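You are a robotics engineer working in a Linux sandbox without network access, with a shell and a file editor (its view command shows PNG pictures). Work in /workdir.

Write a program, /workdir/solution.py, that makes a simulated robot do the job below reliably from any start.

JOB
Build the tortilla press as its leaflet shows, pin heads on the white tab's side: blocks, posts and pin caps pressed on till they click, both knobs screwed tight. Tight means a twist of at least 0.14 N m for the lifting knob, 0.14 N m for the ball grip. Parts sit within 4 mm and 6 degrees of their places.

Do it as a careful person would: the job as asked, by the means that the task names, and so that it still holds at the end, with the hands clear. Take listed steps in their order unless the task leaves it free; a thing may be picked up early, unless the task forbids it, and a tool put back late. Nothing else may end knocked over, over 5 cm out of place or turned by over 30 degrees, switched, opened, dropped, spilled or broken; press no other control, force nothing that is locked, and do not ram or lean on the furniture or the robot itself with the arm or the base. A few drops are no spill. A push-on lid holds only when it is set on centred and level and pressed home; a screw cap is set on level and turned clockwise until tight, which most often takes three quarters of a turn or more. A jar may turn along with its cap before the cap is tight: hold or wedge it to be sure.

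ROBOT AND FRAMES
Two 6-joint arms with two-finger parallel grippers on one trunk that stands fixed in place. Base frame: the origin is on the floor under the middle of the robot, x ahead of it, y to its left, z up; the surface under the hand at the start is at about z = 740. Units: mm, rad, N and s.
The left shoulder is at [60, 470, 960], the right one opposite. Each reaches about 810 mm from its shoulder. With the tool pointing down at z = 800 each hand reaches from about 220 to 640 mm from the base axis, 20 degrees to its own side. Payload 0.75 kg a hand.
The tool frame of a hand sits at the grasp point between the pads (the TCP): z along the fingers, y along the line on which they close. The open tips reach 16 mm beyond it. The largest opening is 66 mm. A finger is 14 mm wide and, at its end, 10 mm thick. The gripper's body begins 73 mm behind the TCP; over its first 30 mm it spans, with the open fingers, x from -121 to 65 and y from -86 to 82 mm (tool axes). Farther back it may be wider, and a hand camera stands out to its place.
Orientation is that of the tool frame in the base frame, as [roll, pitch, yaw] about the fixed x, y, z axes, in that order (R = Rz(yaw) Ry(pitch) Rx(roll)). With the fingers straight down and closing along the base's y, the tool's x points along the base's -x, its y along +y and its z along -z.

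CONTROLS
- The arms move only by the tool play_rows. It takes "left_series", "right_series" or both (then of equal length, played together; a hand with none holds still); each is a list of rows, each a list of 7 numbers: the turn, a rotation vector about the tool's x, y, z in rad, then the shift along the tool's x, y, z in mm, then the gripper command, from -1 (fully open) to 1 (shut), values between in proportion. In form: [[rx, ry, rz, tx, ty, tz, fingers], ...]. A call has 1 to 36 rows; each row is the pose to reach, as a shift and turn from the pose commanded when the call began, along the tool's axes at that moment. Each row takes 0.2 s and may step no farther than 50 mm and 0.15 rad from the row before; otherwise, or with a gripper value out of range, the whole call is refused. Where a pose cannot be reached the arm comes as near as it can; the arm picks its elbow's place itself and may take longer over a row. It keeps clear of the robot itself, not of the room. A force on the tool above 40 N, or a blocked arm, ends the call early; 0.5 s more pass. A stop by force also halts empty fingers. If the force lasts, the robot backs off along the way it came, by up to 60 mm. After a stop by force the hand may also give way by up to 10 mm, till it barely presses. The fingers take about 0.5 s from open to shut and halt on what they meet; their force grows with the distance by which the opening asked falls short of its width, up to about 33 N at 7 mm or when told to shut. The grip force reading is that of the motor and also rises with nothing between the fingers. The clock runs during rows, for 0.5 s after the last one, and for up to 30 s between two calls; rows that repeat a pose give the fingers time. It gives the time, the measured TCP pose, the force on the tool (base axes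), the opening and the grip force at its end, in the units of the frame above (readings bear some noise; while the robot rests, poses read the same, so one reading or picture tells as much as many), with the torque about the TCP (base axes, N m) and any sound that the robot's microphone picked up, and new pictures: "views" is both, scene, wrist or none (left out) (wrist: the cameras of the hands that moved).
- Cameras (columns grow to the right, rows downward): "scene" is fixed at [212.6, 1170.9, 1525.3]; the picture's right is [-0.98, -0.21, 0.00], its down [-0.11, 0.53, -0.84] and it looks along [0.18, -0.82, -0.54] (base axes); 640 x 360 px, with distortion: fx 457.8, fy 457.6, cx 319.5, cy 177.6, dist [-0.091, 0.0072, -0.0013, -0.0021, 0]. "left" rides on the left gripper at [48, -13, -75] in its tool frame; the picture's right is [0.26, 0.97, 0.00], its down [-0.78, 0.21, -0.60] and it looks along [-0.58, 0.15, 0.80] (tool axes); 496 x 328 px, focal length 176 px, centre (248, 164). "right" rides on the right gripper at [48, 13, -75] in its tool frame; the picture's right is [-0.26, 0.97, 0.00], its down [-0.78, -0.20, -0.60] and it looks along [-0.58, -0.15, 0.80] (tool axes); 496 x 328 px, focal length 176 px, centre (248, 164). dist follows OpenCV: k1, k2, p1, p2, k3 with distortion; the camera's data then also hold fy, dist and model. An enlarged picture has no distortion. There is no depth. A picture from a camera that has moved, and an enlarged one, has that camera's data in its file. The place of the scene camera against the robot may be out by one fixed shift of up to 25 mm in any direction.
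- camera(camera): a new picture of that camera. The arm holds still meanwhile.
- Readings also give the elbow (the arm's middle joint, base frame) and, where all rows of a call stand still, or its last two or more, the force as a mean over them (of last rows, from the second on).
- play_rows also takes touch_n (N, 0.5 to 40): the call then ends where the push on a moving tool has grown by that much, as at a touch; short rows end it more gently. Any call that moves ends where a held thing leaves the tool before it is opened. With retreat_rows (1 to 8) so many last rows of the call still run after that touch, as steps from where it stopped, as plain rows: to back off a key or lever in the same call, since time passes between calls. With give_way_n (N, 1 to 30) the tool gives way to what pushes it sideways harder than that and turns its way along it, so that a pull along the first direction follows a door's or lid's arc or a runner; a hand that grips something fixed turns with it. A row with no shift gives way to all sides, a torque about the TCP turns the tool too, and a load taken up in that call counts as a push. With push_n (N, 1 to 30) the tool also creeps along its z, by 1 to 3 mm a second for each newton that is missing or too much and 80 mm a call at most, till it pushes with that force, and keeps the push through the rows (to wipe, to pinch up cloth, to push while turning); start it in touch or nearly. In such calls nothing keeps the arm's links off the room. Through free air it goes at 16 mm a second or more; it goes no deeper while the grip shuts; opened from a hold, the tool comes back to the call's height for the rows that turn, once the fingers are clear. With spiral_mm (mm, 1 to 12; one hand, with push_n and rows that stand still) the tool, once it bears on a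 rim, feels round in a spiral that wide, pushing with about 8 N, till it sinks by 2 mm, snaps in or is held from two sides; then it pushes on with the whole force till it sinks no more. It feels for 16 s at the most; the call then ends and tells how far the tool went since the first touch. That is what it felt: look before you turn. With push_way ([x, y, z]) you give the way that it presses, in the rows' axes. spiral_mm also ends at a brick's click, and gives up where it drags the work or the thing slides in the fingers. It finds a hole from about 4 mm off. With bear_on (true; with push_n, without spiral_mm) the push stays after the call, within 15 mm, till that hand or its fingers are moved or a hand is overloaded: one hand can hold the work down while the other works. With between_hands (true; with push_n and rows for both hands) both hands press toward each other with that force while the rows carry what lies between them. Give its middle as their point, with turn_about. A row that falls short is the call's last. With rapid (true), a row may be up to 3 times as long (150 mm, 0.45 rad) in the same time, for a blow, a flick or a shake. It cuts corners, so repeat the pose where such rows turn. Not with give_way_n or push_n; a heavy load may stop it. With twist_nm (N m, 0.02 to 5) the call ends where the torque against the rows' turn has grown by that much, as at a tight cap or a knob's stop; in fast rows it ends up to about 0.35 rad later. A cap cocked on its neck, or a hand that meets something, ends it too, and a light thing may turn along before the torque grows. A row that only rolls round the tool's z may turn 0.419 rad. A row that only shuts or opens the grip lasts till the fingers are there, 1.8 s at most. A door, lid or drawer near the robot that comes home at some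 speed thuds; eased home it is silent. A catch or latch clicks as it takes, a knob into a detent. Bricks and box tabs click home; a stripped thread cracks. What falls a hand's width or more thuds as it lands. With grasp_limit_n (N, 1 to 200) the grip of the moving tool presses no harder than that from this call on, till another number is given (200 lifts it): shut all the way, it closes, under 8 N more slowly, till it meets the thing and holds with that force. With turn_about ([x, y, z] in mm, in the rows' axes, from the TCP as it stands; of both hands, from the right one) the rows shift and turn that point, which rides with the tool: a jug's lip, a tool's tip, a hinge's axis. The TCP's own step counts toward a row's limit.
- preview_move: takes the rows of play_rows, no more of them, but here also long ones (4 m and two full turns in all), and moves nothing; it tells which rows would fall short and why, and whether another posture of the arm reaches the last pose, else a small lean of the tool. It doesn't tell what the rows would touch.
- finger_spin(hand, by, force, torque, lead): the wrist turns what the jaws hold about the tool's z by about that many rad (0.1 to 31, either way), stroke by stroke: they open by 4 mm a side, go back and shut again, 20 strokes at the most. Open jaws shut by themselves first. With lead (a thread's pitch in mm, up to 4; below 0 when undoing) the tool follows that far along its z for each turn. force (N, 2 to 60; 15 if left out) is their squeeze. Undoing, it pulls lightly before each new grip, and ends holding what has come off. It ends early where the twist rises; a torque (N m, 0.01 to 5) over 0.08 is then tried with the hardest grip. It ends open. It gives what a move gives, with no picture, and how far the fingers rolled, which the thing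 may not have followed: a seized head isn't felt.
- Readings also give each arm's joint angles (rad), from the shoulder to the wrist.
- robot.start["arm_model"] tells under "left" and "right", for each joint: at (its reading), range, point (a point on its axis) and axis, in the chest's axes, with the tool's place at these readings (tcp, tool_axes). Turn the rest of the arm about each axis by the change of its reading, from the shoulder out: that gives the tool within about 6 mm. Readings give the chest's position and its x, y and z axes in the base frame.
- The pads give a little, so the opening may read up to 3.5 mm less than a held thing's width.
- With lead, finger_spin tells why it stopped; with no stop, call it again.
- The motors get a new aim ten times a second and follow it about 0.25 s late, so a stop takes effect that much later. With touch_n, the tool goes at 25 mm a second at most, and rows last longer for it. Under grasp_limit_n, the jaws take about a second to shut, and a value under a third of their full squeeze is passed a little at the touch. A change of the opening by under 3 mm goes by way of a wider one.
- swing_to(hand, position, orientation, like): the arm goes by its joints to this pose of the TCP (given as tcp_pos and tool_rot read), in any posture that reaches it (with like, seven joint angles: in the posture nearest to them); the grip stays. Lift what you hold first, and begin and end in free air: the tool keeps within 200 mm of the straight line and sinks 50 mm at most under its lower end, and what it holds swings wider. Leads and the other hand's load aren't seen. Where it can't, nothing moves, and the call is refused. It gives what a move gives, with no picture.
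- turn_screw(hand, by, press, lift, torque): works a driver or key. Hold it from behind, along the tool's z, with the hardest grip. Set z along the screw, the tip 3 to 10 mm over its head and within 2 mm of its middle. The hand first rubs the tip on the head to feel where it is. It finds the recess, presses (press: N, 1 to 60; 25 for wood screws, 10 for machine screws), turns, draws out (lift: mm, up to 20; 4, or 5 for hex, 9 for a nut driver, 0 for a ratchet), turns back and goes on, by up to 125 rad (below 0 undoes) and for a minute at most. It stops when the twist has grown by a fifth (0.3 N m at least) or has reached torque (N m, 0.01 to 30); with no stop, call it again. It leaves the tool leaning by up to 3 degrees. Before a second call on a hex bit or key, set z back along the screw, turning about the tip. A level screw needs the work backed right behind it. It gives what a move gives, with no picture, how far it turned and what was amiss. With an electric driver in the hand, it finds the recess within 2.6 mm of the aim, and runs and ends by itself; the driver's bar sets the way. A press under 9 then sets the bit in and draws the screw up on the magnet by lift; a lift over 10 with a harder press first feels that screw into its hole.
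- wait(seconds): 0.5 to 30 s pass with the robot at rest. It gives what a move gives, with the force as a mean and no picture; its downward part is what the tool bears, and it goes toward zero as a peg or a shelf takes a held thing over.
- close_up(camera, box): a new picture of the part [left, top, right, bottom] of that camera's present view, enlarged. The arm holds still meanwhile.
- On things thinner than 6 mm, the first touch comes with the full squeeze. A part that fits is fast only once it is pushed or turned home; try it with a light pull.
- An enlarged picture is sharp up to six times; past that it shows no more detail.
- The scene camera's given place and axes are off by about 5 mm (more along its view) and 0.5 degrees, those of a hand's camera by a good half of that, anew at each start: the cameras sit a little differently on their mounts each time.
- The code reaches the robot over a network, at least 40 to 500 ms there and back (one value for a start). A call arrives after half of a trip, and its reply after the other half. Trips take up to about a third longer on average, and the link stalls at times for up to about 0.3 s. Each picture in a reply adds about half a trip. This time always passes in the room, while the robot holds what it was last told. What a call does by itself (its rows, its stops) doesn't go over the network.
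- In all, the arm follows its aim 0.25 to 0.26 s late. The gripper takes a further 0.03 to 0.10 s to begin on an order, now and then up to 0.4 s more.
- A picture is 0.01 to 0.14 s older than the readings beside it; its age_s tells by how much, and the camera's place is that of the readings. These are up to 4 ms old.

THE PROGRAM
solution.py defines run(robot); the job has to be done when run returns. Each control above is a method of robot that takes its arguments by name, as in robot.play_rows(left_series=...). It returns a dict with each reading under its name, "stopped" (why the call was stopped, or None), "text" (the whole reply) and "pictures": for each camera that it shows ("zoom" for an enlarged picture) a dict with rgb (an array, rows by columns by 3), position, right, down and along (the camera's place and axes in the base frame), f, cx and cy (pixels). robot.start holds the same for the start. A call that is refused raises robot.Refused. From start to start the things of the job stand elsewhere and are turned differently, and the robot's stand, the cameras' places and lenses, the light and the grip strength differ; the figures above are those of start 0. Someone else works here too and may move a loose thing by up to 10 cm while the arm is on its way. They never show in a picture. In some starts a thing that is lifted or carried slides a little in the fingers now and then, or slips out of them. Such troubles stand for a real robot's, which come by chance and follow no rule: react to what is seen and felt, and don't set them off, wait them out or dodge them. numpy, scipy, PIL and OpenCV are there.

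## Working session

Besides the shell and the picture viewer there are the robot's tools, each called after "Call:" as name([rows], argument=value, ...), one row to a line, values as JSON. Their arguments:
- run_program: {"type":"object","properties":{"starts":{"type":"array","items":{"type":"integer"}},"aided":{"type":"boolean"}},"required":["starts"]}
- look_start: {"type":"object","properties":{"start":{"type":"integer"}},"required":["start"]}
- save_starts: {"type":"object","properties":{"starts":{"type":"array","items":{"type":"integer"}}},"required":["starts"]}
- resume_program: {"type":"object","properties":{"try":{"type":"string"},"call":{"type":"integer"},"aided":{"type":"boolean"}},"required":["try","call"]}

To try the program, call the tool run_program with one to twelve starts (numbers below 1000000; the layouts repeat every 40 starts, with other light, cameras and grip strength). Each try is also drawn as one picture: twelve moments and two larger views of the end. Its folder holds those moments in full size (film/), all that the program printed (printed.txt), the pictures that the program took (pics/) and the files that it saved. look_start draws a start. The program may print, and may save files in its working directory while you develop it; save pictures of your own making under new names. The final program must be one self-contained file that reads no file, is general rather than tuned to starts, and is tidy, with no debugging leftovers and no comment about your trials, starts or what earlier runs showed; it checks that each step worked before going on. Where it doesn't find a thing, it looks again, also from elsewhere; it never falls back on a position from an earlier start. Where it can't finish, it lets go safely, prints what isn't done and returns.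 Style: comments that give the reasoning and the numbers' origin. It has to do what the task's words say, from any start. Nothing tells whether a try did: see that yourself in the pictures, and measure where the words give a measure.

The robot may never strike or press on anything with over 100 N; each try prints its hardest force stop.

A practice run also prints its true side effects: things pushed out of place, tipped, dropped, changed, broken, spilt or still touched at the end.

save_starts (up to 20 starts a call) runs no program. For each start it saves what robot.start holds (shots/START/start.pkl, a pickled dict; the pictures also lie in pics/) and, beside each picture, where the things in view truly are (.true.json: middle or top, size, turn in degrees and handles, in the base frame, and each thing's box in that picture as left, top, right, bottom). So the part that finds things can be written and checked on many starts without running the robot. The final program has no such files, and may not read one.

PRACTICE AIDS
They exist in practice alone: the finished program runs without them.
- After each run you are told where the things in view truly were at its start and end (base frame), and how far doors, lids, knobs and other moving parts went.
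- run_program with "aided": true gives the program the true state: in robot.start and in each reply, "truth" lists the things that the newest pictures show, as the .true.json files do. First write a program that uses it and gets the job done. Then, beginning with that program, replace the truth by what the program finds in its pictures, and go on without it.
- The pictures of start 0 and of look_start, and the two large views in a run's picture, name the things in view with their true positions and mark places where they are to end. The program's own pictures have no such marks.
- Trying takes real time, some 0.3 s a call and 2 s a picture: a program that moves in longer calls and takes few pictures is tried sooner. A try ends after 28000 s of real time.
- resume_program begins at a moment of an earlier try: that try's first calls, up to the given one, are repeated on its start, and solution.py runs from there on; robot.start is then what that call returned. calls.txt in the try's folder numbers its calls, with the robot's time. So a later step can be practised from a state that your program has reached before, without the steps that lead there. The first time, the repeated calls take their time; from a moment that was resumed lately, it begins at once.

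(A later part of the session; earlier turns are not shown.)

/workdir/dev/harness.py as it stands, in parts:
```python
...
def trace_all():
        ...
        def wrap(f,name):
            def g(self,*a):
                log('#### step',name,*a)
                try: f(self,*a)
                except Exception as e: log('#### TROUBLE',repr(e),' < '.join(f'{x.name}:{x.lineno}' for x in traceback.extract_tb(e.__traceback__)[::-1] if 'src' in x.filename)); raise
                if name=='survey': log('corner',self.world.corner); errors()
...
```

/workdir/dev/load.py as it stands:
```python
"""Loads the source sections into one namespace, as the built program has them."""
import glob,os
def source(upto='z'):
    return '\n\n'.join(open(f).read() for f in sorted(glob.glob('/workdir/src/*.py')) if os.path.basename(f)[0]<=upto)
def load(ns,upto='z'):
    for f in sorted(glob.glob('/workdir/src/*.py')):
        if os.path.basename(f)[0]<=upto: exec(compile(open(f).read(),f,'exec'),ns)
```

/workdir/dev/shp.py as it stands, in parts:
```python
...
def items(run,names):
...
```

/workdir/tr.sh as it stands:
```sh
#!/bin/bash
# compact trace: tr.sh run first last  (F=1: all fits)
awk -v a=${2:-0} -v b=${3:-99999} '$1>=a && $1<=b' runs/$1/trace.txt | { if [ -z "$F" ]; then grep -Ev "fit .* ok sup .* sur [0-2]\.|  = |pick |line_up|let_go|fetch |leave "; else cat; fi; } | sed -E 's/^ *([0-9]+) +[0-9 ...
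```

```bash
cd /workdir; for s in 0 2 3 5 8 12 14 18; do echo "== $s"; grep -E "####" runs/030_start$s/trace.txt | sed -E 's/^ *([0-9]+) +[0-9.]+ /\1 /; s/#### step //; s/#### TROUBLE Trouble/!/' | cut -c1-170 | tr '\n' ';' | cut -c1-2500; echo; done
```

```text
== 0
0 survey;63 upright 0;87 upright 1;128 upright 2;151 upright 3;176 disc;199 plate;231 pin long pin plate;254 !('the long pin is not where it was') spot:51 < straddle:68 < grasp:75 < pick:90 < fetch:138 < thread:257 < pin:247;263 pin long pin plate;309 knob knob plate;426 lever;465 pin short pin lever;508 !('the lever has slid in the fingers') check_load:122 < look_at:197 < true_up:244 < slide_true:239 < pin:246;516 pin short pin lever;588 cap long pin;600 !('the base is not where it was') see_work:193 < look_at:196 < slide_press:354 < cap:360;

== 2
0 survey;85 upright 0;109 upright 1;136 upright 2;171 upright 3;204 disc;231 plate;268 !('the plate has slid in the fingers') check_load:122 < enter:230 < plate:213;280 plate;322 !('the plate is not where it was') spot:51 < leave:258 < plate:215;329 pin long pin plate;357 !('the plate is not where it was') spot:51 < leave:258 < slide_true:240 < pin:246;364 pin long pin plate;438 knob knob plate;554 lever;554 !('no hand can take the lever to its place') fetch:136 < bring:160 < lever:219;558 lever;558 !('no hand can take the lever to its place') fetch:136 < bring:160 < lever:219;562 lever;562 !('no hand can take the lever to its place') fetch:136 < bring:160 < lever:219;566 lever;566 !('no hand can take the lever to its place') fetch:136 < bring:160 < lever:219;570 lever;570 !('no hand can take the lever to its place') fetch:136 < bring:160 < lever:219;574 lever;574 !('no hand can take the lever to its place') fetch:136 < bring:160 < lever:219;578 lever;578 !('no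 hand can take the lever to its place') fetch:136 < bring:160 < lever:219;582 lever;582 !('no hand can take the lever to its place') fetch:136 < bring:160 < lever:219;

== 3
0 survey;60 upright 0;106 upright 1;148 upright 2;176 upright 3;213 disc;238 plate;283 pin long pin plate;312 !('the long pin is not where it was') spot:51 < straddle:68 < grasp:75 < pick:90 < fetch:138 < thread:257 < pin:247;321 pin long pin plate;325 !('the long pin is not where it was') spot:51 < straddle:68 < grasp:75 < pick:90 < fetch:138 < thread:257 < pin:247;334 pin long pin plate;444 knob knob plate;581 lever;635 pin short pin lever;703 cap long pin;721 !('the base is not where it was') see_work:193 < leave:257 < slide_press:355 < cap:360;

== 5
0 survey;78 upright 0;102 upright 1;127 upright 2;150 upright 3;176 disc;202 plate;238 !('the plate has slid in the fingers') check_load:122 < enter:230 < plate:213;250 plate;252 !('the plate is not where it was') spot:51 < straddle:62 < grasp:75 < pick:90 < fetch:138 < bring:160 < plate:207;263 plate;292 pin long pin plate;470 knob knob plate;473 !('the plate is not where it was') spot:51 < straddle:62 < grasp:75 < slide_true:237 < knob:303;481 knob knob plate;614 lever;648 pin short pin lever;712 cap long pin;726 !('the base is not where it was') see_work:193 < look_at:196 < slide_press:354 < cap:360;

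== 8
0 survey;57 upright 0;85 upright 1;109 upright 2;135 upright 3;177 disc;201 plate;250 !('the plate has slid in the fingers') check_load:122 < look_at:197 < enter:236 < plate:213;262 plate;316 pin long pin plate;479 knob knob plate;495 !('the plate is not where it was') spot:51 < leave:258 < slide_true:240 < knob:303;505 knob knob plate;628 lever;672 pin short pin lever;725 !("something is in the hand's way") close_in:253 < straddle:67 < grasp:75 < pick:90 < fetch:138 < thread:257 < pin:247;732 pin short pin lever;794 cap long pin;834 !("something is in the hand's way") close_in:253 < reach:273 < cap:367;853 cap long pin;872 !("something is in the hand's way") close_in:253 < reach:271 < cap:367;891 cap long pin;910 !("something is in the hand's way") close_in:253 < reach:271 < cap:367;929 cap long pin;964 cap short pin;968 !('the plate is not where it was') spot:51 < straddle:62 < grasp:75 < slide_press:342 < cap:360;978 cap short pin;994 !('the plate is not where it was') spot:51 < leave:258 < slide_press:355 < cap:360;1070 cap short pin;1119 knob ball lever;1210 finish;

== 12
0 survey;57 upright 0;100 upright 1;120 !('the block is not where it was') spot:51 < straddle:62 < grasp:75 < pick:90 < fetch:138 < bring:160 < upright:169;133 upright 1;156 upright 2;181 upright 3;205 disc;234 plate;262 !('the plate is not where it was') spot:51 < leave:258 < plate:215;269 pin long pin plate;371 knob knob plate;472 !('the fingers missed the knob') roll:289 < screw:319 < knob:317;531 knob knob plate;554 lever;598 pin short pin lever;625 !('the lever is not where it was') spot:51 < straddle:62 < grasp:75 < slide_true:237 < pin:246;669 pin short pin lever;767 cap long pin;791 !("something is in the hand's way") close_in:253 < straddle:69 < grasp:75 < pick:90 < fetch:138 < cap:362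;798 cap long pin;803 !("something is in the hand's way") close_in:253 < straddle:69 < grasp:75 < pick:90 < fetch:138 < cap:362;810 cap long pin;816 !("something is in the hand's way") close_in:253 < straddle:69 < grasp:75 < pick:90 < fetch:138 < cap:362;823 cap long pin;826 !("something is in the hand's way") close_in:253 < straddle:67 < grasp:75 < pick:90 < fetch:138 < cap:362;833 cap long pin;846 !("something is in the hand's way") close_in:253 < line_up:203 < cap:365;863 cap long pin;876 !("something is in the hand's way") close_in:253 < line_up:203 < cap:365;891 cap long pin;916 !("something is in the hand's way") close_in:253 < enter:221 < cap:370;934 cap long pin;948 !("something is in the hand's way") close_in:253 < line_up:203 < cap:365;

== 14
0 survey;57 upright 0;80 upright 1;121 upright 2;144 upright 3;167 disc;190 plate;230 pin long pin plate;

== 18
0 survey;75 upright 0;99 upright 1;121 upright 2;146 upright 3;169 disc;193 plate;231 pin long pin plate;322 knob knob plate;499 lever;536 pin short pin lever;581 cap long pin;581 #### TROUBLE ValueError('zero-size array to reduction operation minimum which has no identity') costs:394 < slide:306 < slide_press:334 < cap:360;587 cap long pin;587 #### TROUBLE ValueError('zero-size array to reduction operation minimum which has no identity') costs:394 < slide:306 < slide_press:334 < cap:360;593 cap long pin;593 #### TROUBLE ValueError('zero-size array to reduction operation minimum which has no identity') costs:394 < slide:306 < slide_press:334 < cap:360;599 cap long pin;599 #### TROUBLE ValueError('zero-size array to reduction operation minimum which has no identity') costs:394 < slide:306 < slide_press:334 < cap:360;605 cap long pin;605 #### TROUBLE ValueError('zero-size array to reduction operation minimum which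 has no identity') costs:394 < slide:306 < slide_press:334 < cap:360;611 cap long pin;611 #### TROUBLE ValueError('zero-size array to reduction operation minimum which has no identity') costs:394 < slide:306 < slide_press:334 < cap:360;617 cap long pin;617 #### TROUBLE ValueError('zero-size array to reduction operation minimum which has no identity') costs:394 < slide:306 < slide_press:334 < cap:360;623 cap long pin;623 #### TROUBLE ValueError('zero-size array to reduction operation minimum which has no identity') costs:394 < slide:306 < slide_press:334 < cap:360;
```

```bash
cd /workdir; F=1 ./tr.sh 030_start2 215 275 | cut -c1-190
```

```text
216 fit base ok sup 0.89 sur 0.6 det 0.86 n 327 d [-0.1 0.3 0.2] [-0.1 -0.1 0.1]
217 fit disc ok sup 0.88 sur 1.1 det 0.64 n 314 d [-0.1 0.2 0] [0 0.1 0.1]
218 close_in left [314.3 96 791] None 1.4/0.9/0.4 [1.1 1 -0.9] F [1.4 -1.7 2.5]
219 fit base ok sup 0.86 sur 0.6 det 0.80 n 289 d [0.1 -0.1 0.1] [-0 -0.1 0]
220 fit disc ok sup 0.90 sur 0.5 det 0.68 n 310 d [-0 0.1 0] [0.1 -0 0.1]
224 close_in left [314.2 96 787.1] None 1.0/-2.4/0.2 0.5/2.3/0.2 1.0/0.1/0.2 0.3/0.4/0.1 [-0.2 0.2 -0.4] F [1.5 -1 3.3]
225 glide left [314.2 96.1 779.1] left [0.2 0 -1] F [0.9 -1.6 3.5] miss [-0.3 -0.2 0] turn [-0 -0.1 0.2]
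226 let_go left base8
227 fingers left 19.9 gap 20.3
228 glide left [315.1 95.2 830.2] left [0 -0.7 0.8] F [-0.4 0.1 -5.8] 
229 glide left [315.1 95.9 879.4] left [-0.1 -0.5 0.5] F [0.3 -1.4 -5.1] 
230 fit base ok sup 0.89 sur 0.6 det 0.86 n 400 d [0.2 0.1 0.3] [-0 -0.1 -0]
231 fit disc ok sup 0.88 sur 1.7 det 0.70 n 275 d [0.5 0.6 -0.5] [0 0 0]
231 left disc miss [0.9 0.6 -0.2] turn [-0 0 -0.2] [('base',[405,98,756],-91,0,[740,772]),('disc',[389,98,770],-91,0,[759,781])]
231 #### step plate
231 plan plate9 0.0 left width 30 0.0/0 > 0.0/0 [404.4 91.2 764] cpu 0.0
231 grasp plate9 Hold
231 travel left [360.5 376.2 833.9]
233 fit plate ok sup 0.90 sur 1.5 det 0.91 n 338 d [1.1 0.4 -0.2] [0.1 0.1 0.1]
234 close_in left [360.8 375.8 801.9] None 0.7/-2.2/0.2 [0.1 -0.6 2.2] F [2.3 -1.3 3.9]
235 fit plate ok sup 0.91 sur 0.5 det 0.91 n 345 d [-0.1 0.2 0.1] [0 0.1 0]
236 close_in left [360.9 375.8 801.9] None 0.6/-0.7/0.2 [0.3 0.4 0.7] F [-0.1 0.3 1.7]
237 glide left [360.9 375.8 778.9] left [0.2 -0.1 -1] F [1.9 0 2.5] 
238 fingers left 0 gap 29.9
239 glide left [360.6 376.4 809.4] left [-0.7 -0.9 -2.1] F [-0.6 0.3 -9.9] 
240 fit plate ok sup 0.90 sur 1.1 det 0.83 n 356 d [-0.6 0.3 -0] [-0 0.1 -0.2]
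240 line_up Fitting 45
240 travel left [405 108.8 880.7]
242 fit base FAIL sup 0.00 sur 0.0 det 0.00 n 2 d [0 0 0] [0 0 0]
243 fit plate ok sup 0.88 sur 0.6 det 0.83 n 360 d [-0.1 0 -0] [-0.1 -0.1 0]
244 close_in left [404.9 108.6 835.7] None 1.9/5.7/0.8 [-0.2 1.9 -5.7] F [-3.7 3.6 -0.7]
245 fit base ok sup 0.83 sur 0.2 det 0.00 n 11 d [0 -0.3 0.1] [-0 -0 -0]
246 fit plate ok sup 0.86 sur 0.3 det 0.80 n 364 d [0 0 -0] [-0 0 -0]
246 enter Fitting 10 (3 1)
248 close_in left [404.4 96.2 830.8] None 2.0/3.0/0.4 0.7/1.8/0.1 [-0.7 -0.2 -1.8] F [-1.3 2.3 -0.5]
249 glide left [404.4 96.2 817.8] left [-0.6 1.7 -3.5] F [1.4 -2.3 2.5] miss [0.4 0.8 17.1] turn [0.1 -0.3 -0.1]
250 fit base ok sup 0.77 sur 0.7 det 0.68 n 19 d [-0.7 -0.8 0.3] [-0 0.1 0.2]
251 fit plate ok sup 0.85 sur 3.2 det 0.80 n 331 d [-2.7 0.1 -0.3] [0.1 4.2 0.2]
252 glide left [403.7 96.9 832.9] left [0.3 -0.9 0.1] F [10.8 -10.5 -5.7] miss [-2.3 -0.4 28.9] turn [0.1 -0 0.1]
253 fit base ok sup 0.95 sur 0.4 det 0.76 n 13 d [-0 0.1 -0.2] [0 -0 -0]
254 fit plate ok sup 0.88 sur 0.4 det 0.85 n 332 d [-0 -0 -0] [0 0.1 0.1]
255 close_in left [403.3 97 830.9] None 0.1/-0.5/0.3 [0.1 -0 0.5] F [0.5 -1.9 1.1]
256 glide left [403.3 97 817.9] left [0.6 0.2 -2.5] F [-2 0.6 3.2] miss [-1.2 -1.2 16.4] turn [0.2 -0.1 0.1]
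257 fit base ok sup 0.71 sur 0.3 det 0.70 n 29 d [-0.3 0 0] [0 0 -0.1]
258 fit plate ok sup 0.85 sur 3.9 det 0.85 n 318 d [-2.6 -0.2 -0.3] [-0.3 5.4 0.1]
259 glide left [403.4 98.4 832.9] left [-0 0.5 0.3] F [10.5 -10 -6.4] miss [-1 -0.3 28.8] turn [-0.1 0 -0.2]
260 fit base ok sup 0.94 sur 0.5 det 0.82 n 20 d [0.1 -0 -0.3] [0 -0 0]
261 fit plate ok sup 0.89 sur 0.9 det 0.89 n 326 d [-0.7 -0 -0.1] [0 1.3 0]
265 close_in left [404.4 98.9 830.8] None 1.2/1.1/0.2 1.9/-1.3/0.7 1.9/-0.5/0.2 1.6/1.7/0.2 [-0.7 1.5 -1.7] F [0.9 -1.3 1]
266 glide left [404.4 99 817.8] left [-0.5 2.9 -3.2] F [1 -2.9 3.2] miss [1.3 1.3 16.4] turn [0.2 -0.5 -0.1]
267 fit base ok sup 0.85 sur 0.2 det 0.74 n 38 d [-0.2 -0.1 -0] [0 0 0]
268 fit plate ok sup 0.85 sur 3.5 det 0.85 n 311 d [-2.7 0.1 -0.2] [0.2 5.1 -0]
268 !! Trouble('the plate has slid in the fingers') 
268 #### TROUBLE Trouble('the plate has slid in the fingers') check_load:122 < enter:230 < plate:213
268 recover 
268 withdraw left
269 glide left [404.7 95.8 830.6] left [3.5 -2.9 4.9] F [0.2 -0.9 -9.4] miss [-4 -2.1 30.1] turn [-0.5 5.3 -0.5]
270 glide left [401.2 98.8 850.7] left [0.8 -0.2 0.9] F [0.7 -0.9 -9.7] 
270 withdraw right
271 fit plate ok sup 0.87 sur 0.6 det 0.86 n 318 d [-0.2 0 -0] [0.1 0.3 -0.1]
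271 set_down left [403.6 309 740]
271 travel left [410.1 309.3 804.6]
273 fit plate ok sup 0.88 sur 0.8 det 0.83 n 319 d [0.1 0 0.1] [0.1 0.1 -0.1]
274 close_in left [410.2 309.2 787.5] None 2.7/-1.9/0.7 [2.6 -0.4 1.9] F [-0.6 -0.9 -0.7]
275 glide left [410.2 309.2 778.5] left [-0.2 -0.9 -0.8] F [-7.3 2.9 0.9] 
275 let_go left room=12
```

```bash
cd /workdir; F=1 ./tr.sh 030_start2 288 366 | cut -c1-190 | grep -v "close_in\|travel"
```

```text
288 glide left [409.2 310.7 807.5] left [-1.7 0.3 -1.6] F [0.6 -1.1 -9.2] 
289 fit plate ok sup 0.83 sur 0.8 det 0.76 n 350 d [-0.2 0.4 0] [0.2 0.3 -0]
289 line_up Fitting 45
291 fit base FAIL sup 0.00 sur 0.0 det 0.00 n 1 d [0 0 0] [0 0 0]
292 fit plate ok sup 0.87 sur 0.6 det 0.83 n 361 d [-0.2 0 -0.1] [-0 -0.2 0.1]
294 fit base ok sup 0.86 sur 0.3 det 0.00 n 9 d [0 -0.3 0.1] [-0 -0 -0]
295 fit plate ok sup 0.83 sur 1.1 det 0.80 n 363 d [0 -0.1 -0.2] [-0.2 0.2 -0.1]
295 enter Fitting 10 (3 1)
300 glide left [404.2 97 816.5] left [0.1 -0.9 -0.4] F [-2.5 2.8 0] miss [-2.3 -0.3 14.1] turn [-0 -0.2 0.1]
301 fit base ok sup 0.95 sur 0.3 det 0.81 n 22 d [-0.1 -0.3 0.1] [0 0 0.2]
302 fit plate ok sup 0.84 sur 0.8 det 0.79 n 363 d [-0 0.1 0.2] [0.1 -0.1 0]
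302 true_up Fitting
303 glide left [403.8 95.5 800.8] left [0.8 -2 -0.4] F [-4.8 4.8 1.2] miss [-2.1 -0.6 -0.9] turn [-0.2 0.2 -0.3]
304 fit base ok sup 0.88 sur 0.2 det 0.79 n 55 d [0.1 -0 0.1] [0.1 0 0]
305 fit plate ok sup 0.82 sur 1.3 det 0.80 n 362 d [0 -0.1 -0.3] [-0.2 0.2 -0.1]
306 glide left [404.2 94.7 801.1] left [0.7 0.3 -0.4] F [-2.1 3.2 -1] miss [1.2 0.1 -1.1] turn [-0.1 0 -0.3]
307 fit base ok sup 0.92 sur 0.3 det 0.84 n 51 d [0.2 0.1 -0.1] [0 0 0]
308 fit plate ok sup 0.84 sur 1.1 det 0.80 n 364 d [-0 0.1 0.2] [0.2 -0.2 0.1]
309 glide left [404.4 95.4 800.9] left [0.7 1.4 -0.5] F [-2.7 3.7 -0.4] miss [1.4 0.2 -1.4] turn [0.1 -0.3 -0.2]
310 fit base ok sup 0.92 sur 0.1 det 0.84 n 54 d [-0.1 -0 -0] [-0 -0 0]
311 fit plate ok sup 0.84 sur 0.2 det 0.79 n 362 d [0 0 0] [0 -0 0]
312 glide left [404.2 96.9 800.9] left [0.7 2.3 -0.1] F [4.1 -3.8 1.2] miss [0.8 -0.1 -1.7] turn [0.1 -0.2 -0.1]
313 fit base ok sup 0.91 sur 0.1 det 0.84 n 54 d [-0.1 -0.1 0] [0 0 -0.1]
314 fit plate ok sup 0.84 sur 0.7 det 0.79 n 361 d [0 -0 0.1] [-0.1 -0 -0]
315 glide left [404.3 97.8 800.8] left [1 2.9 0] F [7.7 -7.2 4.2] miss [0.6 -0.3 -1.9] turn [-0 -0.2 -0]
316 fit base ok sup 0.90 sur 0.2 det 0.83 n 59 d [0 -0 0] [0 0 0]
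317 fit plate ok sup 0.84 sur 0.2 det 0.79 n 362 d [0.1 -0 0] [-0 0 -0]
317 let_go left base8
318 fingers left 38.0 gap 37.8
319 glide left [403.2 95.9 850.4] left [1 0.1 2.9] F [0.5 0.5 -5.3] 
320 glide left [402.3 95.8 897.5] left [1.8 -0.7 2.8] F [1.4 -1.6 -6.2] 
321 fit base ok sup 0.90 sur 0.6 det 0.81 n 137 d [-0.1 -0.1 -0.3] [-0.1 -0.1 -0]
322 fit plate FAIL sup 0.86 sur 5.5 det 0.81 n 355 d [0 -0.5 -2.2] [-0.6 0.1 0.2]
322 #### TROUBLE Trouble('the plate is not where it was') spot:51 < leave:258 < plate:215
322 recover 
322 withdraw left
322 withdraw right
322 look_again plate9
322 overlook [403.74 106.31 783.06] 240.68 (left right) 0
323 = left
324 fit base ok sup 0.90 sur 0.7 det 0.87 n 400 d [0.4 0.6 0.6] [0 -0 -0]
325 fit plate ok sup 0.82 sur 2.6 det 0.83 n 398 d [0.5 0.2 -2.6] [0.4 0.2 0.2]
325 search fallen=True
325 review 
325 overlook [404.28 91.04 814.45] 240 (left right)
326 = left
327 fit base ok sup 0.90 sur 0.6 det 0.86 n 400 d [0 -0.4 -0.3] [-0 -0 -0]
328 fit base ok sup 0.92 sur 0.7 det 0.88 n 400 d [0 0.1 -0] [-0 -0 -0]
329 fit plate ok sup 0.74 sur 4.5 det 0.74 n 400 d [-0.4 -0.3 -1.1] [-0.1 0 -0.1]
329 = left
329 #### step pin long pin plate
329 slide_true plate (-92.00 0 0) (1.30 2)
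329 grasp plate9 Hold
331 fit base ok sup 0.91 sur 0.5 det 0.88 n 182 d [0.3 0.1 0.3] [-0 -0 -0]
332 fit plate ok sup 0.90 sur 3.8 det 0.89 n 325 d [0.7 0.1 -0.6] [0.1 0.1 0.1]
334 fit plate ok sup 0.90 sur 0.9 det 0.90 n 311 d [0.2 -0.1 0.3] [0 -0 0.1]
336 glide left [403.6 93 802.1] left [0.9 0.1 -1] F [2.1 -2.7 3.6] 
337 truth plate [403,112,783] -91.0 0 [764,802]
337 fingers left 0 gap 29.9
337 true_up Fitting [0.91 1.4]
338 glide left [404.3 94.5 802.2] left [1.6 1.6 -0.6] F [-1.3 1.8 4.2] miss [1.6 -1.1 -0.9] turn [-0.1 0 -0.3]
339 fit base ok sup 0.91 sur 1.0 det 0.89 n 158 d [-0.6 0.2 0.4] [-0 -0 -0]
340 fit plate ok sup 0.90 sur 0.9 det 0.88 n 337 d [-0.3 -0.2 -0.3] [0.1 0 -0.1]
341 glide left [405.3 95.9 802.2] left [2.6 3.1 -0.2] F [1.9 -3 4.9] miss [1.9 -1.5 -1.2] turn [0 0 -0.4]
342 fit base ok sup 0.90 sur 0.3 det 0.88 n 160 d [0 0 0.1] [-0 0 0]
343 fit plate ok sup 0.91 sur 0.1 det 0.89 n 341 d [0 0 0] [0 -0 -0]
344 glide left [405.7 97.1 802.2] left [3 4 -0.1] F [6.6 -8.3 6.5] miss [1.7 -1.3 -1.5] turn [0 -0.1 -0.5]
345 fit base ok sup 0.91 sur 0.7 det 0.88 n 161 d [0.3 -0.1 0.1] [-0 -0 -0]
346 fit plate ok sup 0.90 sur 0.3 det 0.88 n 340 d [-0.1 0 -0] [0 0.1 0]
347 glide left [405.9 96.9 802.2] left [3.2 3.1 0.2] F [0.2 -2.3 5.1] miss [0.7 -1.3 -1.8] turn [-0 -0 -0.5]
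348 fit base ok sup 0.90 sur 0.5 det 0.88 n 162 d [-0.3 -0.2 -0] [-0 0 0]
349 fit plate ok sup 0.91 sur 0.3 det 0.90 n 341 d [-0 0 0] [0.1 0.1 0]
350 glide left [406 97.2 802.1] left [2.9 2.9 0.1] F [1.6 -5.2 5] miss [0.4 -0.7 -1.5] turn [0.1 0.1 -0.5]
351 fit base ok sup 0.90 sur 0.3 det 0.88 n 159 d [0 0 0] [-0 -0 -0]
352 fit plate ok sup 0.91 sur 0.1 det 0.88 n 342 d [-0 0 -0] [0 0 0]
352 let_go left base8
353 fingers left 37.9 gap 37.9
354 glide left [406.7 97.9 851.9] left [1 -1 0.9] F [-0.1 0.9 -5.8] 
355 glide left [405.7 99 901] left [-0 -1.3 0.5] F [0.5 -0.3 -4.9] 
356 fit base ok sup 0.89 sur 1.4 det 0.87 n 184 d [-0.6 -0.1 0.8] [-0.1 -0.1 -0]
357 fit plate FAIL sup 0.86 sur 6.6 det 0.88 n 349 d [1.2 0.2 -2.4] [0 -0.1 -0.1]
357 !! Trouble('the plate is not where it was') 
357 #### TROUBLE Trouble('the plate is not where it was') spot:51 < leave:258 < slide_true:240 < pin:246
357 recover 
357 withdraw left
357 withdraw right
357 look_again plate9
357 overlook [404.22 107.43 783.08] 240.68 (left right) 0
358 = left
359 fit base ok sup 0.91 sur 0.4 det 0.88 n 400 d [0.8 0 -0.1] [0 -0 0.1]
360 fit plate ok sup 0.81 sur 2.8 det 0.82 n 400 d [-0.4 0.3 -2.8] [0.4 0.3 -0]
360 search fallen=True
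360 review 
360 overlook [404.45 91.15 814.46] 240 (left right)
361 = left
362 fit base ok sup 0.92 sur 0.2 det 0.88 n 400 d [-0.1 -0.2 0.1] [0 0 -0]
363 fit base ok sup 0.91 sur 0.4 det 0.88 n 400 d [0 0 -0] [0 0 -0]
364 fit plate ok sup 0.77 sur 4.7 det 0.79 n 400 d [-0.4 -0.5 -1.1] [-0 0 -0.2]
364 = left
364 #### step pin long pin plate
364 slide_true plate (-92.00 0 0) (1.30 2)
364 thread long pin -0.09
364 plan long pin19 10.6 right width 17 0.8/0 > 0.3/3 [295 -102.9 748.5] False cpu 0.4
364 grasp long pin19 Hold
```

```bash
cd /workdir; cat mont.py | head -20; python3 mont.py /tmp/m.png 2 1.6 runs/030_start2/ov/0356_base.jpg runs/030_start2/ov/0357_plate.jpg runs/030_start2/ov/0360_plate.jpg runs/030_start2/ov/0364_plate.jpg
```

```text
import sys
from PIL import Image, ImageDraw
def mont(files,out,cols=3,scale=1.0,labels=None):
    ims=[Image.open(f).convert('RGB') if isinstance(f,str) else Image.fromarray(f) for f in files]
    ims=[i.resize((int(i.width*scale),int(i.height*scale)),Image.LANCZOS) for i in ims]
    w=max(i.width for i in ims);h=max(i.height for i in ims)
    rows=(len(ims)+cols-1)//cols
    M=Image.new('RGB',(w*cols,h*rows))
    for k,i in enumerate(ims):
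        M.paste(i,(w*(k%cols),h*(k//cols)))
        l=labels[k] if labels else (files[k][-30:] if isinstance(files[k],str) else str(k))
        ImageDraw.Draw(M).text((w*(k%cols)+2,h*(k//cols)+2),l,fill=(255,255,0))
    M.save(out)
if __name__=='__main__':
    mont(sys.argv[4:],sys.argv[1],int(sys.argv[2]),float(sys.argv[3]))
```

View /tmp/m.png

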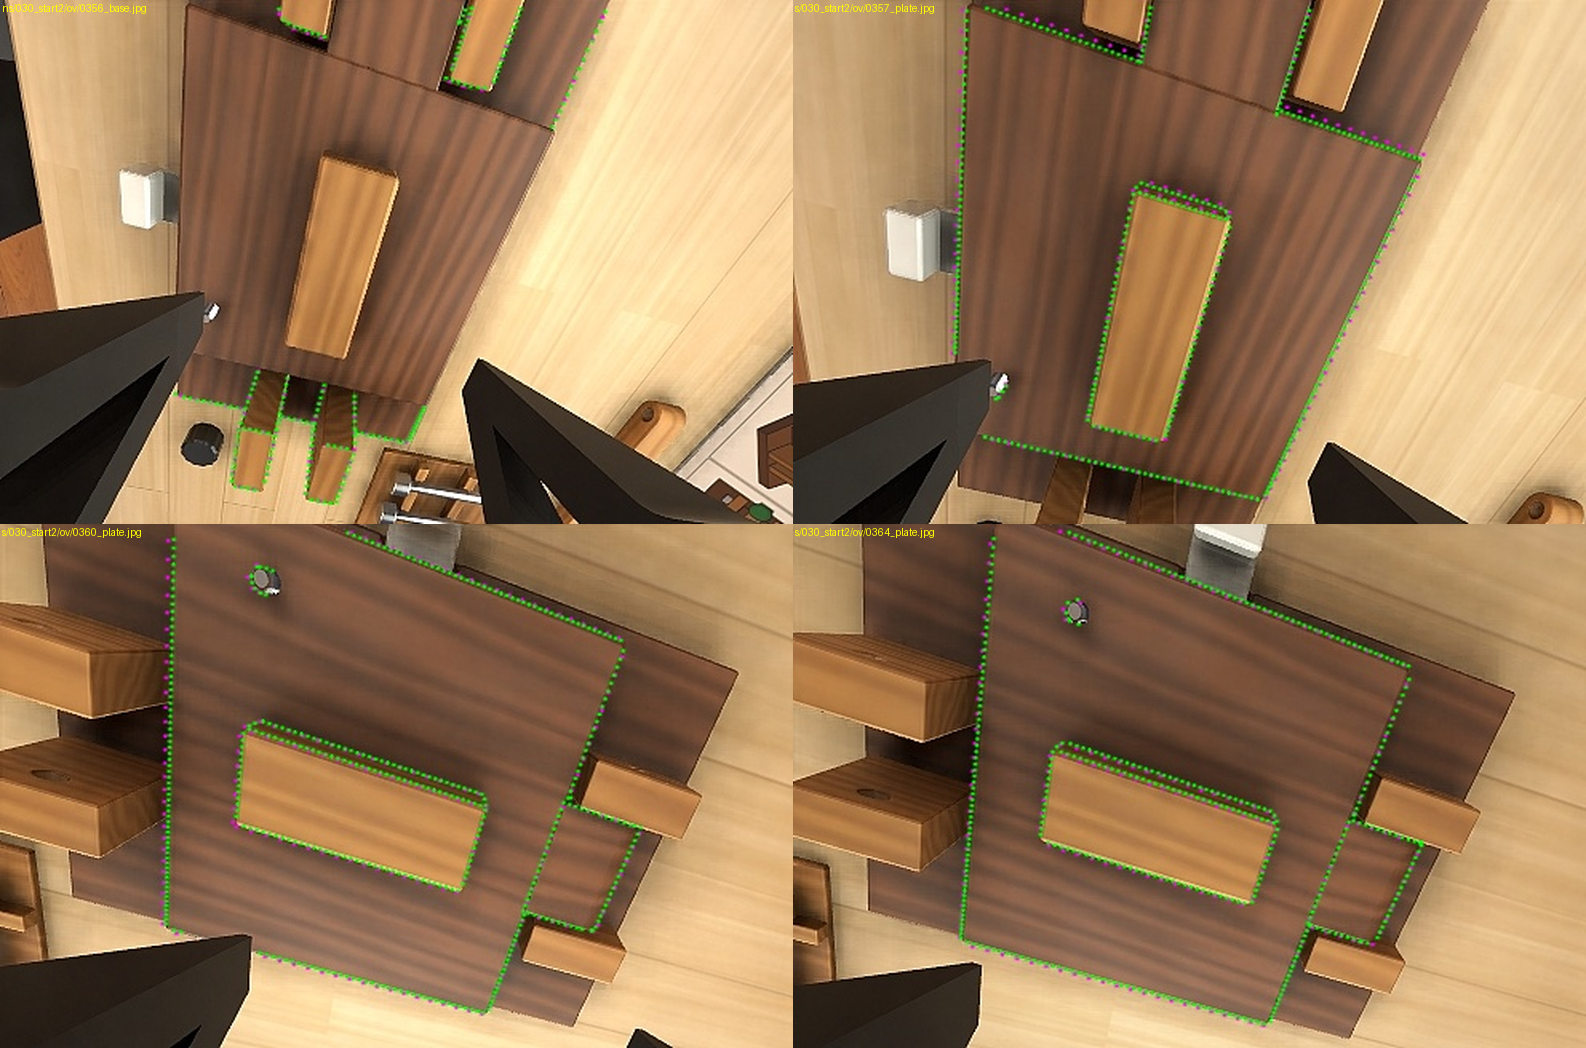

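```bash
cd /workdir; python3 - <<'E'
import json,glob,collections
d=collections.defaultdict(set)
for s in range(20):
    for c in ('scene','left','right'):
        for t in json.load(open(f'shots/{s}/pics/000_{c}.true.json'))['things']:
            d[t['name']].add(tuple(t['size']))
for k,v in d.items(): print(k,sorted(v)[:6])
E
for s in 0 2 3 5 8 12 14 18; do echo "== $s"; grep -B1 -E "left plate miss|fit plate FAIL" runs/030_start$s/trace.txt | grep "fit plate" | sed -E 's/ +/ /g' | cut -c1-130; done
```

```text
press base [(230.0, 150.0, 32.0)]
pressing disc [(128.0, 160.0, 22.0)]
top plate [(170.0, 140.0, 38.0)]
press lever [(225.0, 20.0, 32.0)]
long pin [(17.0, 17.0, 98.0)]
short pin [(17.0, 17.0, 76.0)]
hinge block [(40.0, 16.0, 26.0)]
lever post [(40.0, 16.0, 65.0)]
pin cap [(16.0, 16.0, 15.0)]
lifting knob [(25.0, 25.0, 20.0)]
ball grip [(30.0, 30.0, 39.0)]
pin rest [(136.0, 110.0, 17.0)]
tortilla press leaflet [(420.0, 193.0, 265.0)]
== 0
 231 354.0 fit plate ok sup 0.77 sur 2.5 det 0.73 n 357 d [ 0.7 0.4 -0.8] [-0.1 -0. 0.3] sd [0.07 0.06 0.14] [0.1 0.1 0.1]
== 2
 322 565.7 fit plate FAIL sup 0.86 sur 5.5 det 0.81 n 355 d [ 0. -0.5 -2.2] [-0.6 0.1 0.2] sd [0.07 0.05 0.13] [0.1 0.1 0.1]
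 357 618.0 fit plate FAIL sup 0.86 sur 6.6 det 0.88 n 349 d [ 1.2 0.2 -2.4] [ 0. -0.1 -0.1] sd [0.07 0.06 0.15] [0.1 0.1 0.1]
== 3
 283 401.6 fit plate ok sup 0.81 sur 3.1 det 0.81 n 351 d [ 0.3 0.2 -1. ] [-0.1 -0. 0.2] sd [0.07 0.06 0.14] [0.1 0.1 0.1]
 384 567.5 fit plate FAIL sup 0.76 sur 6.2 det 0.77 n 400 d [-0.8 7. -1. ] [-0. 0. 3.8] sd [0.08 0.06 0.16] [0.1 0.1 0.1]
 463 694.7 fit plate ok sup 0.84 sur 2.8 det 0.86 n 321 d [-0.2 -0.4 -0.8] [-0.1 0.1 -0.1] sd [0.08 0.06 0.14] [0.1 0.1 0.1]
== 5
 252 337.6 fit plate FAIL sup 0.09 sur 1.4 det 0.09 n 338 d [-0.1 -0.8 -0.7] [-0.1 -0. 0.4] sd [0.34 0.12 0.36] [0.3 0.3 0.2]
 255 343.9 fit plate FAIL sup 0.11 sur 2.1 det 0.11 n 400 d [ 1.1 -6.5 -0.2] [-0.2 0. 1.3] sd [0.26 0.26 0.58] [0.3 0.5 0.2]
 292 389.3 fit plate ok sup 0.75 sur 3.1 det 0.72 n 358 d [ 0.6 -0. -1. ] [-0.2 -0.1 0.3] sd [0.07 0.06 0.14] [0.1 0.1 0.1]
 361 502.3 fit plate FAIL sup 0.76 sur 6.7 det 0.74 n 400 d [-1.7 8.5 -0.9] [-0.1 0. 5.1] sd [0.08 0.06 0.16] [0.1 0.1 0.1]
 473 677.9 fit plate FAIL sup 0.86 sur 6.0 det 0.89 n 319 d [ 0.8 -0.7 -0.3] [ 0.1 0.1 -0.1] sd [0.07 0.05 0.11] [0.1 0.1 0.1]
 497 708.5 fit plate ok sup 0.87 sur 3.9 det 0.89 n 330 d [-0.2 -0.4 -1.2] [-0.2 0.1 -0.2] sd [0.07 0.06 0.14] [0.1 0.1 0.1]
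== 8
 316 391.7 fit plate ok sup 0.86 sur 4.2 det 0.87 n 322 d [-0.5 0.3 -1.2] [0.2 0.1 0.1] sd [0.07 0.07 0.16] [0.1 0.1 0.1]
 495 632.0 fit plate FAIL sup 0.82 sur 5.9 det 0.86 n 339 d [ 1.5 -0.1 -2. ] [ 0.2 -0. -0.2] sd [0.08 0.06 0.16] [0.1 0.1 0.1]
 498 635.7 fit plate FAIL sup 0.44 sur 2.0 det 0.49 n 400 d [-0.5 2.5 1.2] [ 0.7 -0.3 2.5] sd [0.09 0.09 0.23] [0.2 0.2 0.1]
 968 1405.8 fit plate FAIL sup 0.69 sur 10.6 det 0.70 n 246 d [-0.9 1.6 -0.5] [-0.7 -0.1 0.7] sd [0.08 0.06 0.14] [0.1 0.1 0.1]
 994 1444.8 fit plate FAIL sup 0.85 sur 6.0 det 0.85 n 299 d [-0.1 3.8 -2.8] [-0.1 0.2 1.4] sd [0.14 0.05 0.18] [0.1 0.2 0.1]
1009 1462.0 fit plate FAIL sup 0.53 sur 2.3 det 0.52 n 297 d [ 0.1 0.9 -0.4] [ 0.1 -0.1 0.6] sd [0.09 0.09 0.17] [0.1 0.1 0.1]
1010 1462.0 fit plate FAIL sup 0.55 sur 1.4 det 0.49 n 281 d [ 0.2 1.6 -0.2] [-0.1 -0.1 0.9] sd [0.09 0.08 0.17] [0.1 0.1 0.1]
1246 1836.5 fit plate ok sup 0.81 sur 3.5 det 0.88 n 275 d [-0.2 0.2 -1.3] [ 0. -0.1 0. ] sd [0.1 0.06 0.15] [0.1 0.2 0.1]
== 12
 262 451.2 fit plate FAIL sup 0.84 sur 6.1 det 0.80 n 357 d [ 2.1 0.9 -2.8] [-0.5 0.2 0.2] sd [0.08 0.05 0.13] [0.1 0.1 0.1]
 289 490.4 fit plate ok sup 0.83 sur 5.1 det 0.76 n 323 d [-0.1 -0.3 -1.7] [-0.3 -0.1 0.1] sd [0.08 0.06 0.14] [0.1 0.1 0.1]
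== 14
 230 295.3 fit plate ok sup 0.86 sur 2.2 det 0.86 n 357 d [ 0. 0.2 -1. ] [ 0. -0. 0.3] sd [0.07 0.05 0.13] [0.1 0.1 0.1]
 258 324.4 fit plate ok sup 0.88 sur 3.9 det 0.87 n 324 d [-0.2 -0.2 -1.2] [0.1 0.1 0.3] sd [0.07 0.06 0.14] [0.1 0.1 0.1]
 305 381.2 fit plate FAIL sup 0.44 sur 1.7 det 0.33 n 400 d [-0.6 -2.9 0.1] [-0. -0.1 -0.2] sd [0.09 0.06 0.17] [0.1 0.1 0.1]
 422 527.1 fit plate FAIL sup 0.77 sur 5.6 det 0.78 n 400 d [-0.1 0.1 -1.3] [-0. 0. -0.1] sd [0.07 0.06 0.15] [0.1 0.1 0.1]
 486 608.0 fit plate FAIL sup 0.76 sur 5.5 det 0.79 n 400 d [ 0.1 0. -1.4] [-0. 0.1 -0. ] sd [0.07 0.06 0.15] [0.1 0.1 0.1]
 569 705.9 fit plate FAIL sup 0.76 sur 6.1 det 0.78 n 400 d [-0.1 -0.1 -1.5] [-0. 0.1 -0.2] sd [0.07 0.06 0.15] [0.1 0.1 0.1]
 570 705.9 fit plate FAIL sup 0.75 sur 5.6 det 0.75 n 392 d [-0.1 -0.1 -1.4] [-0. 0.1 -0.2] sd [0.08 0.06 0.16] [0.1 0.1 0.1]
== 18
 231 335.1 fit plate ok sup 0.82 sur 4.9 det 0.81 n 342 d [ 0.8 0.4 -1.6] [-0.5 0.3 0.2] sd [0.07 0.06 0.15] [0.1 0.1 0.1]
 338 491.9 fit plate ok sup 0.85 sur 3.9 det 0.85 n 349 d [ 0. -0.5 -1. ] [-0.3 0.2 0.1] sd [0.07 0.05 0.13] [0.1 0.1 0.1]
 350 515.9 fit plate FAIL sup 0.65 sur 6.4 det 0.70 n 400 d [-0. 0.6 -0.4] [-0.4 -0.2 0.3] sd [0.08 0.07 0.12] [0.1 0.1 0.1]
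```

```bash
cd /workdir; cat dev/shp.py dev/refit.py; cat dev/shp5.py
```

```text
from vz import *
from an4 import fingers
ACROSS=turn(-np.pi/2*X)   # z along +y
def hole(r,x,z,half):
    return [(apply(shift(x,s*half,z)@ACROSS,ring(r,16)),s*Y) for s in (1,-1)]
def block(H=26,hz=12,hr=4.5,r=1.,L=20,W=8): return Shape([box((-L,L),(-W,W),(0,H),r,'oak')],hole(hr,0,hz,W))
def disc(R=64,t=3,nw=11,tw=11,ta=-96,tb=-80,H=22,r=1.5):
    return Shape([lathe([(R,0),(R,t)],colour='white',sides=48),box((-nw,nw),(ta+1,-60),(0,t),0,'white'),box((-tw,tw),(ta,tb),(0,H),r,'white')])
def plate(L=70,W=70,H=20,bl=40,bw=14,bh=38,bx=0,tw=21,tx=-92,tz=10,tr=8,hr=4.5,sx=45,sy=-50,sr=3,sh=30,r=1.):
    pr=apply(shift(tx,0,tz)@ACROSS,ring(tr,8,0.5*np.pi,1.5*np.pi)); pr=np.vstack([pr,[[-L+1,0,tz-tr],[-L+1,0,tz+tr]]])
    return Shape([box((-L,L),(-W,W),(0,H),r,'dark'),box((bx-bl,bx+bl),(-bw,bw),(H-2,bh),r,'oak'),Piece(np.vstack([pr+tw*Y,pr-tw*Y]),0,'dark'),lathe([(sr,H-1),(sr,sh)],shift(sx,sy),'steel',12,creases=False)],hole(hr,tx,tz,tw))
def lever(L=112.5,W=10,H=20,hr=4.5,sx=-102.5,sr=3,sh=32,r=1.,hx=102.5):
    pr=apply(shift(L-H/2,0,H/2)@ACROSS,ring(H/2-r,8,-0.5*np.pi,0.5*np.pi)); pr=np.vstack([pr,[[-L+r,0,r],[-L+r,0,H-r]]])
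    return Shape([Piece(np.vstack([pr+(W-r)*Y,pr-(W-r)*Y]),r,'oak'),lathe([(sr,H-1),(sr,sh)],shift(sx,0),'steel',12,creases=False)],hole(hr,hx,H/2,W))
def pin(L=86,R=8.5,h=12,r=4,tl=3,tr=2.8): return Shape([lathe([(R-.5,-h),(R,-h+.5),(R,-.5),(R-.5,0)],colour='steel',creases=False),lathe([(r,-1),(r,L-tl),(tr,L)],colour='steel',sides=16,creases=False)])
def cap(R=8,H=15,hr=4.2): return Shape([lathe([(R,0),(R,H)],colour='red')],[(ring(hr,16),-Z)])
def knob(R=12.2,H=20): return Shape([lathe([(R,0),(R,H)],colour='black')])
def ball(R=15,zc=24,nr=8,Rz=15): 
    return Shape([lathe([(R*np.sin(a),zc-Rz*np.cos(a)) for a in np.linspace(0.4,np.pi-0.01,12)],colour='green',creases=False),lathe([(nr,0),(nr,14)],colour='green')])
def items(run,names):
    L=pickle.load(open(run+'/log.pkl','rb')); out=[]; r=L['start']
    for i,l in enumerate(L['log']):
        if 'clock' in l['r']: r=l['r']
        w=l['what'].split()
        if w[0]=='zoom' and w[2] in names:
            out.append((Picture(l['r']['pictures']['zoom'],table_tint(L['start']['pictures'][w[1]]['rgb'])),rpose(r,w[1]),r[w[1]+'_finger_gap']))
    T={}
    for l in [dict(r=L['start'])]+L['log']:
        for t in l['r'].get('truth',[]): T[t['name'],tuple(t['centre'])]=t
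    return out,list(T.values())
def collect(S,W,its):
    data=[]
    for pic,tool,gap in its:
        g=inv(pic.read)@W; sp=carried(spread_of(5,4),inv(tool)@W); bl=[(fingers(gap),inv(pic.read)@tool)]
        f=Fit([pic],S,g,sp,bl); f=Fit([pic],S,g,sp,bl,start=f.pose,slide=False)
        data.append([[pic],f.pose,sp,bl]); print(round(f.support,2),end=' ')
    print(); return data
if __name__=='__main__':
    run='runs/006_start1'; ims=[]
    its,T=items(run,['plate','plate2','tongue'])
    for t in T: print({k:v for k,v in t.items() if k not in('box',)})
    g=lambda n,i=0:true_pose([t for t in T if t['name']==n][i])
    d=collect(plate(),g('top plate')@shift(15),its); ims+=[draw(x[0][0],[(plate(),x[1])],x[3]) for x in d]
    its,_=items(run,['disc','tab','disc2']); d=collect(disc(),g('pressing disc')@shift(0,16),its); ims+=[draw(x[0][0],[(disc(),x[1])],x[3]) for x in d]
    its,_=items(run,['lever','leverL']); d=collect(lever(),g('press lever'),its); ims+=[draw(x[0][0],[(lever(),x[1])],x[3]) for x in d]
    mont(ims,'v/a.png',3,0.65)
"""refit.py run kind [first last]: fits again with the present code, and draws v/m.png"""
import sys,json; sys.path.insert(0,'/workdir/dev')
from harness import *
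from prog import *
sys.path.insert(0,'/workdir'); from mont import mont
from PIL import Image
def picture(run,n,tint):
    fs=sorted(glob.glob(f'/workdir/runs/{run}/pics/*_zoom.json'),key=lambda f:int(f.split('/')[-1].split('_')[0]))
    calls=[int(l.split()[0].rstrip(':.')) for l in open(f'/workdir/runs/{run}/calls.txt') if 'close_up' in l]
    calls=calls[-len(fs):]; f=fs[calls.index(n)]
    d=json.load(open(f)); d['rgb']=np.array(Image.open(f[:-4]+'png').convert('RGB')); return Picture(d,tint)
def cases(run,kind,a=0,b=1e9):
    for r in pickle.load(open(f'/workdir/runs/{run}/fits.pkl','rb')):
        if r['kind']==kind and a<=r['pics'][0][0]<=b:
            pics=[picture(run,n,t) for n,t,_ in r['pics']]
            bl=[(fingers(round(r['gap'])) if k=='fingers' else SHAPES[k],T) for k,T in r['bl']]
            yield r,pics,bl
if __name__=='__main__':
    ims=[];lab=[]
    for r,pics,bl in cases(sys.argv[1],sys.argv[2],*map(int,sys.argv[3:5])):
        f=Fit(pics,SHAPES[r['kind']],r['guess'],r['spread'],bl); d=own_difference(r['guess'],f.pose)
        print(r['pics'][0][0],f'sup {f.support:.2f} (was {r["support"]:.2f}) sur {f.surprise:.1f}',d[:3].round(1),(d[3:]/DEG).round(1))
        ims.append(overlay(pics[0],SHAPES[r['kind']],[r['guess'],f.pose],bl)); lab.append(str(r['pics'][0][0]))
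    mont(ims[:9],'/workdir/v/m.png',min(3,len(ims)),1.0,lab)
from shp2 import *
def rest(H=6,L=68,W=55,xa=-66,xb=1,y1=-30,y2=12,hw=4,top=16,ca=3,cb=66,cy=0,cw=6,ctop=13):
    return Shape([box((-L,L),(-W,W),(0,H),1,'oak'),box((xa,xb),(y1-hw,y1+hw),(H-1,top),.5),box((xa,xb),(y2-hw,y2+hw),(H-1,top),.5),box((ca,cb),(cy-cw,cy+cw),(H-1,ctop),.5)])
def rest0(H=6,L=68,W=55): return Shape([box((-L,L),(-W,W),(0,H),1,'oak')])
d=dataset(['keep_012_2'],'rest',rest0())
p=dict(xa=-68,xb=0,y1=-25,y2=13,hw=4,top=17,ca=2,cb=68,cy=0,cw=7.5,ctop=11.5)
p=shapefit(rest,p,d,iters=6,span=7)
def pin(L=86,R=8.5,h=12,r=4,tl=2,tr=2.7): return Shape([lathe([(R-.5,-h),(R,-h+.5),(R,-.5),(R-.5,0)],colour='steel',creases=False),lathe([(r,-1),(r,L-tl),(tr,L)],colour='steel',sides=16,creases=False)])
ims=[]
P=lambda x,y,z:shift(x,y,z)@ACROSS
for x in d:
    pic=x[0][0]; im=draw(pic,[(rest(**p),x[1]),(pin(),x[1]@P(-51,-33,18)),(pin(64),x[1]@P(-17,-33,18)),(SHAPES['cap'],x[1]@P(17,-7.5,17)),(SHAPES['cap'],x[1]@P(51,-7.5,17))],x[3],k=3); c=(pic.project(apply(x[1],[0,0,10]))*3).astype(int); a=np.clip(c-[400,330],0,None); ims.append(im[a[1]:a[1]+660,a[0]:a[0]+800])
mont(ims,'v/a.png',3,.8)
```

```bash
cd /workdir; cat dev/shp2.py; grep -n "def shapefit" -A28 dev/vz.py; ls runs/030_start2/pics | head -5; du -sh runs
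```

```text
import sys; sys.path.insert(0,'/workdir/dev')
from vz import *
import shp
from PIL import Image
def picture(run,n,tint):
    ns=[int(l.split()[0]) for l in open(run+'/calls.txt') if 'close_up' in l]; f=sorted(glob.glob(f'{run}/pics/*_zoom.png'),key=lambda f:int(f.split('/')[-1][:-9]))[ns.index(n)]; j=json.load(open(f[:-4]+'.json')); j['rgb']=np.array(Image.open(f).convert('RGB')); return Picture(j,tint)
def dataset(runs,kind,S,least=0.3):
    """pictures taken from one place are fitted together"""
    out=[]
    for run in runs:
        F=[f for f in pickle.load(open(run+'/fits.pkl','rb')) if f['kind']==kind]; groups=[]
        for f in F:
            if groups and np.linalg.norm(own_difference(groups[-1][0]['guess'],f['guess'])[:3])<15 and np.linalg.norm(own_difference(groups[-1][0]['guess'],f['guess'])[3:])<.1: groups[-1].append(f)
            else: groups.append([f])
        for g in groups:
            pics=[picture(run,*f['pics'][0][:2]) for f in g]; f=g[0]
            bl=[(fingers(round(f['gap'])),f['bl'][0][1])]+[(SHAPES[k],T) for k,T in f['bl'][1:] if k!='rest']
            sp=spread_of(2,1); fit=Fit(pics,S,f['pose'],sp,bl,slide=False)
            if fit.support>least: out.append([pics,fit.pose,sp,bl])
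    return out
def show(data,S,out='v/a.png',cols=4,scale=0.48,pick=None):
    ims=[draw(p,[(S,d[1])],d[3]) for d in data for p in d[0]]
    mont(ims if pick is None else [ims[i] for i in pick],out,cols,scale)
if __name__=='__main__':
    d=dataset(['keep_011_1'],'plate',shp.plate()); show(d,shp.plate())
16:def shapefit(make,p0,data,free=None,iters=4,span=5,verbose=True,sig=None):
17-    """data: list of [pics,pose,spread,blockers]; joint fit of shape parameters and poses"""
18-    p=dict(p0); free=free or list(p)
19-    for it in range(iters):
20-        shape=make(**p); H=np.zeros((len(free),)*2); g=np.zeros(len(free)); sup=[]
21-        alts=[make(**{**p,k:p[k]+0.2}) for k in free]
22-        for d in data:
23-            pics,pose,spread,bl=d
24-            f=Fit(pics,shape,pose,spread,bl,slide=False); d[1]=pose=f.pose; sup.append(f.support)
25-            if f.support<0.3: continue
26-            A=[];b=[];w=[]
27-            for pic in pics:
28-                o=Outline(pic,shape,pose,bl,spacing=2,most=2000)
29-                if len(o.points)<5: continue
30-                off,st=pic.find_steps(o.pixels,o.normals,o.kinds,span if it<2 else 3)
31-                od=st*np.exp(-.5*(off/(span/1.5 if it<2 else 1.2))**2); i=od.argmax(1); n=np.arange(len(i))
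32-                cols=[]
33-                for alt in alts:
34-                    s,e,out,pc=alt.edges(inv(pose)[:3,3]); s=pic.project(apply(pose,s)); e=pic.project(apply(pose,e))
35-                    dv=e-s; t=np.clip(((o.pixels[:,None]-s)*dv).sum(-1)/((dv*dv).sum(-1)+1e-9),0,1); c=s+t[...,None]*dv-o.pixels[:,None]
36-                    dist=np.linalg.norm(c,axis=-1)+20*np.abs(o.normals@unit(dv).T)+100*(pc[None]!=o.piece[:,None]); j=dist.argmin(1)
37-                    cols.append(np.where(dist[n,j]<8,(c[n,j]*o.normals).sum(1)/0.2,0))
38-                A.append(np.c_[np.einsum('nk,nkj->nj',o.normals,o.rates(pose)),np.array(cols).T]); b.append(off[n,i]); w.append(od[n,i]/(od[n,i]+.1)/8)
39-            A=np.vstack(A);b=np.concatenate(b);w=np.concatenate(w)
40-            M=(A.T*w)@A; v=(A.T*w)@b; M[:6,:6]+=np.linalg.inv(spread); S=M[6:,:6]@np.linalg.inv(M[:6,:6])
41-            H+=M[6:,6:]-S@M[:6,6:]; g+=v[6:]-S@v[:6]
42-        H+=np.eye(len(free))*0.5
43-        st=np.linalg.solve(H,g)
44-        for k,s in zip(free,st): p[k]+=s
000_left.json
000_left.png
000_right.json
000_right.png
000_scene.json
1.9G	runs
```

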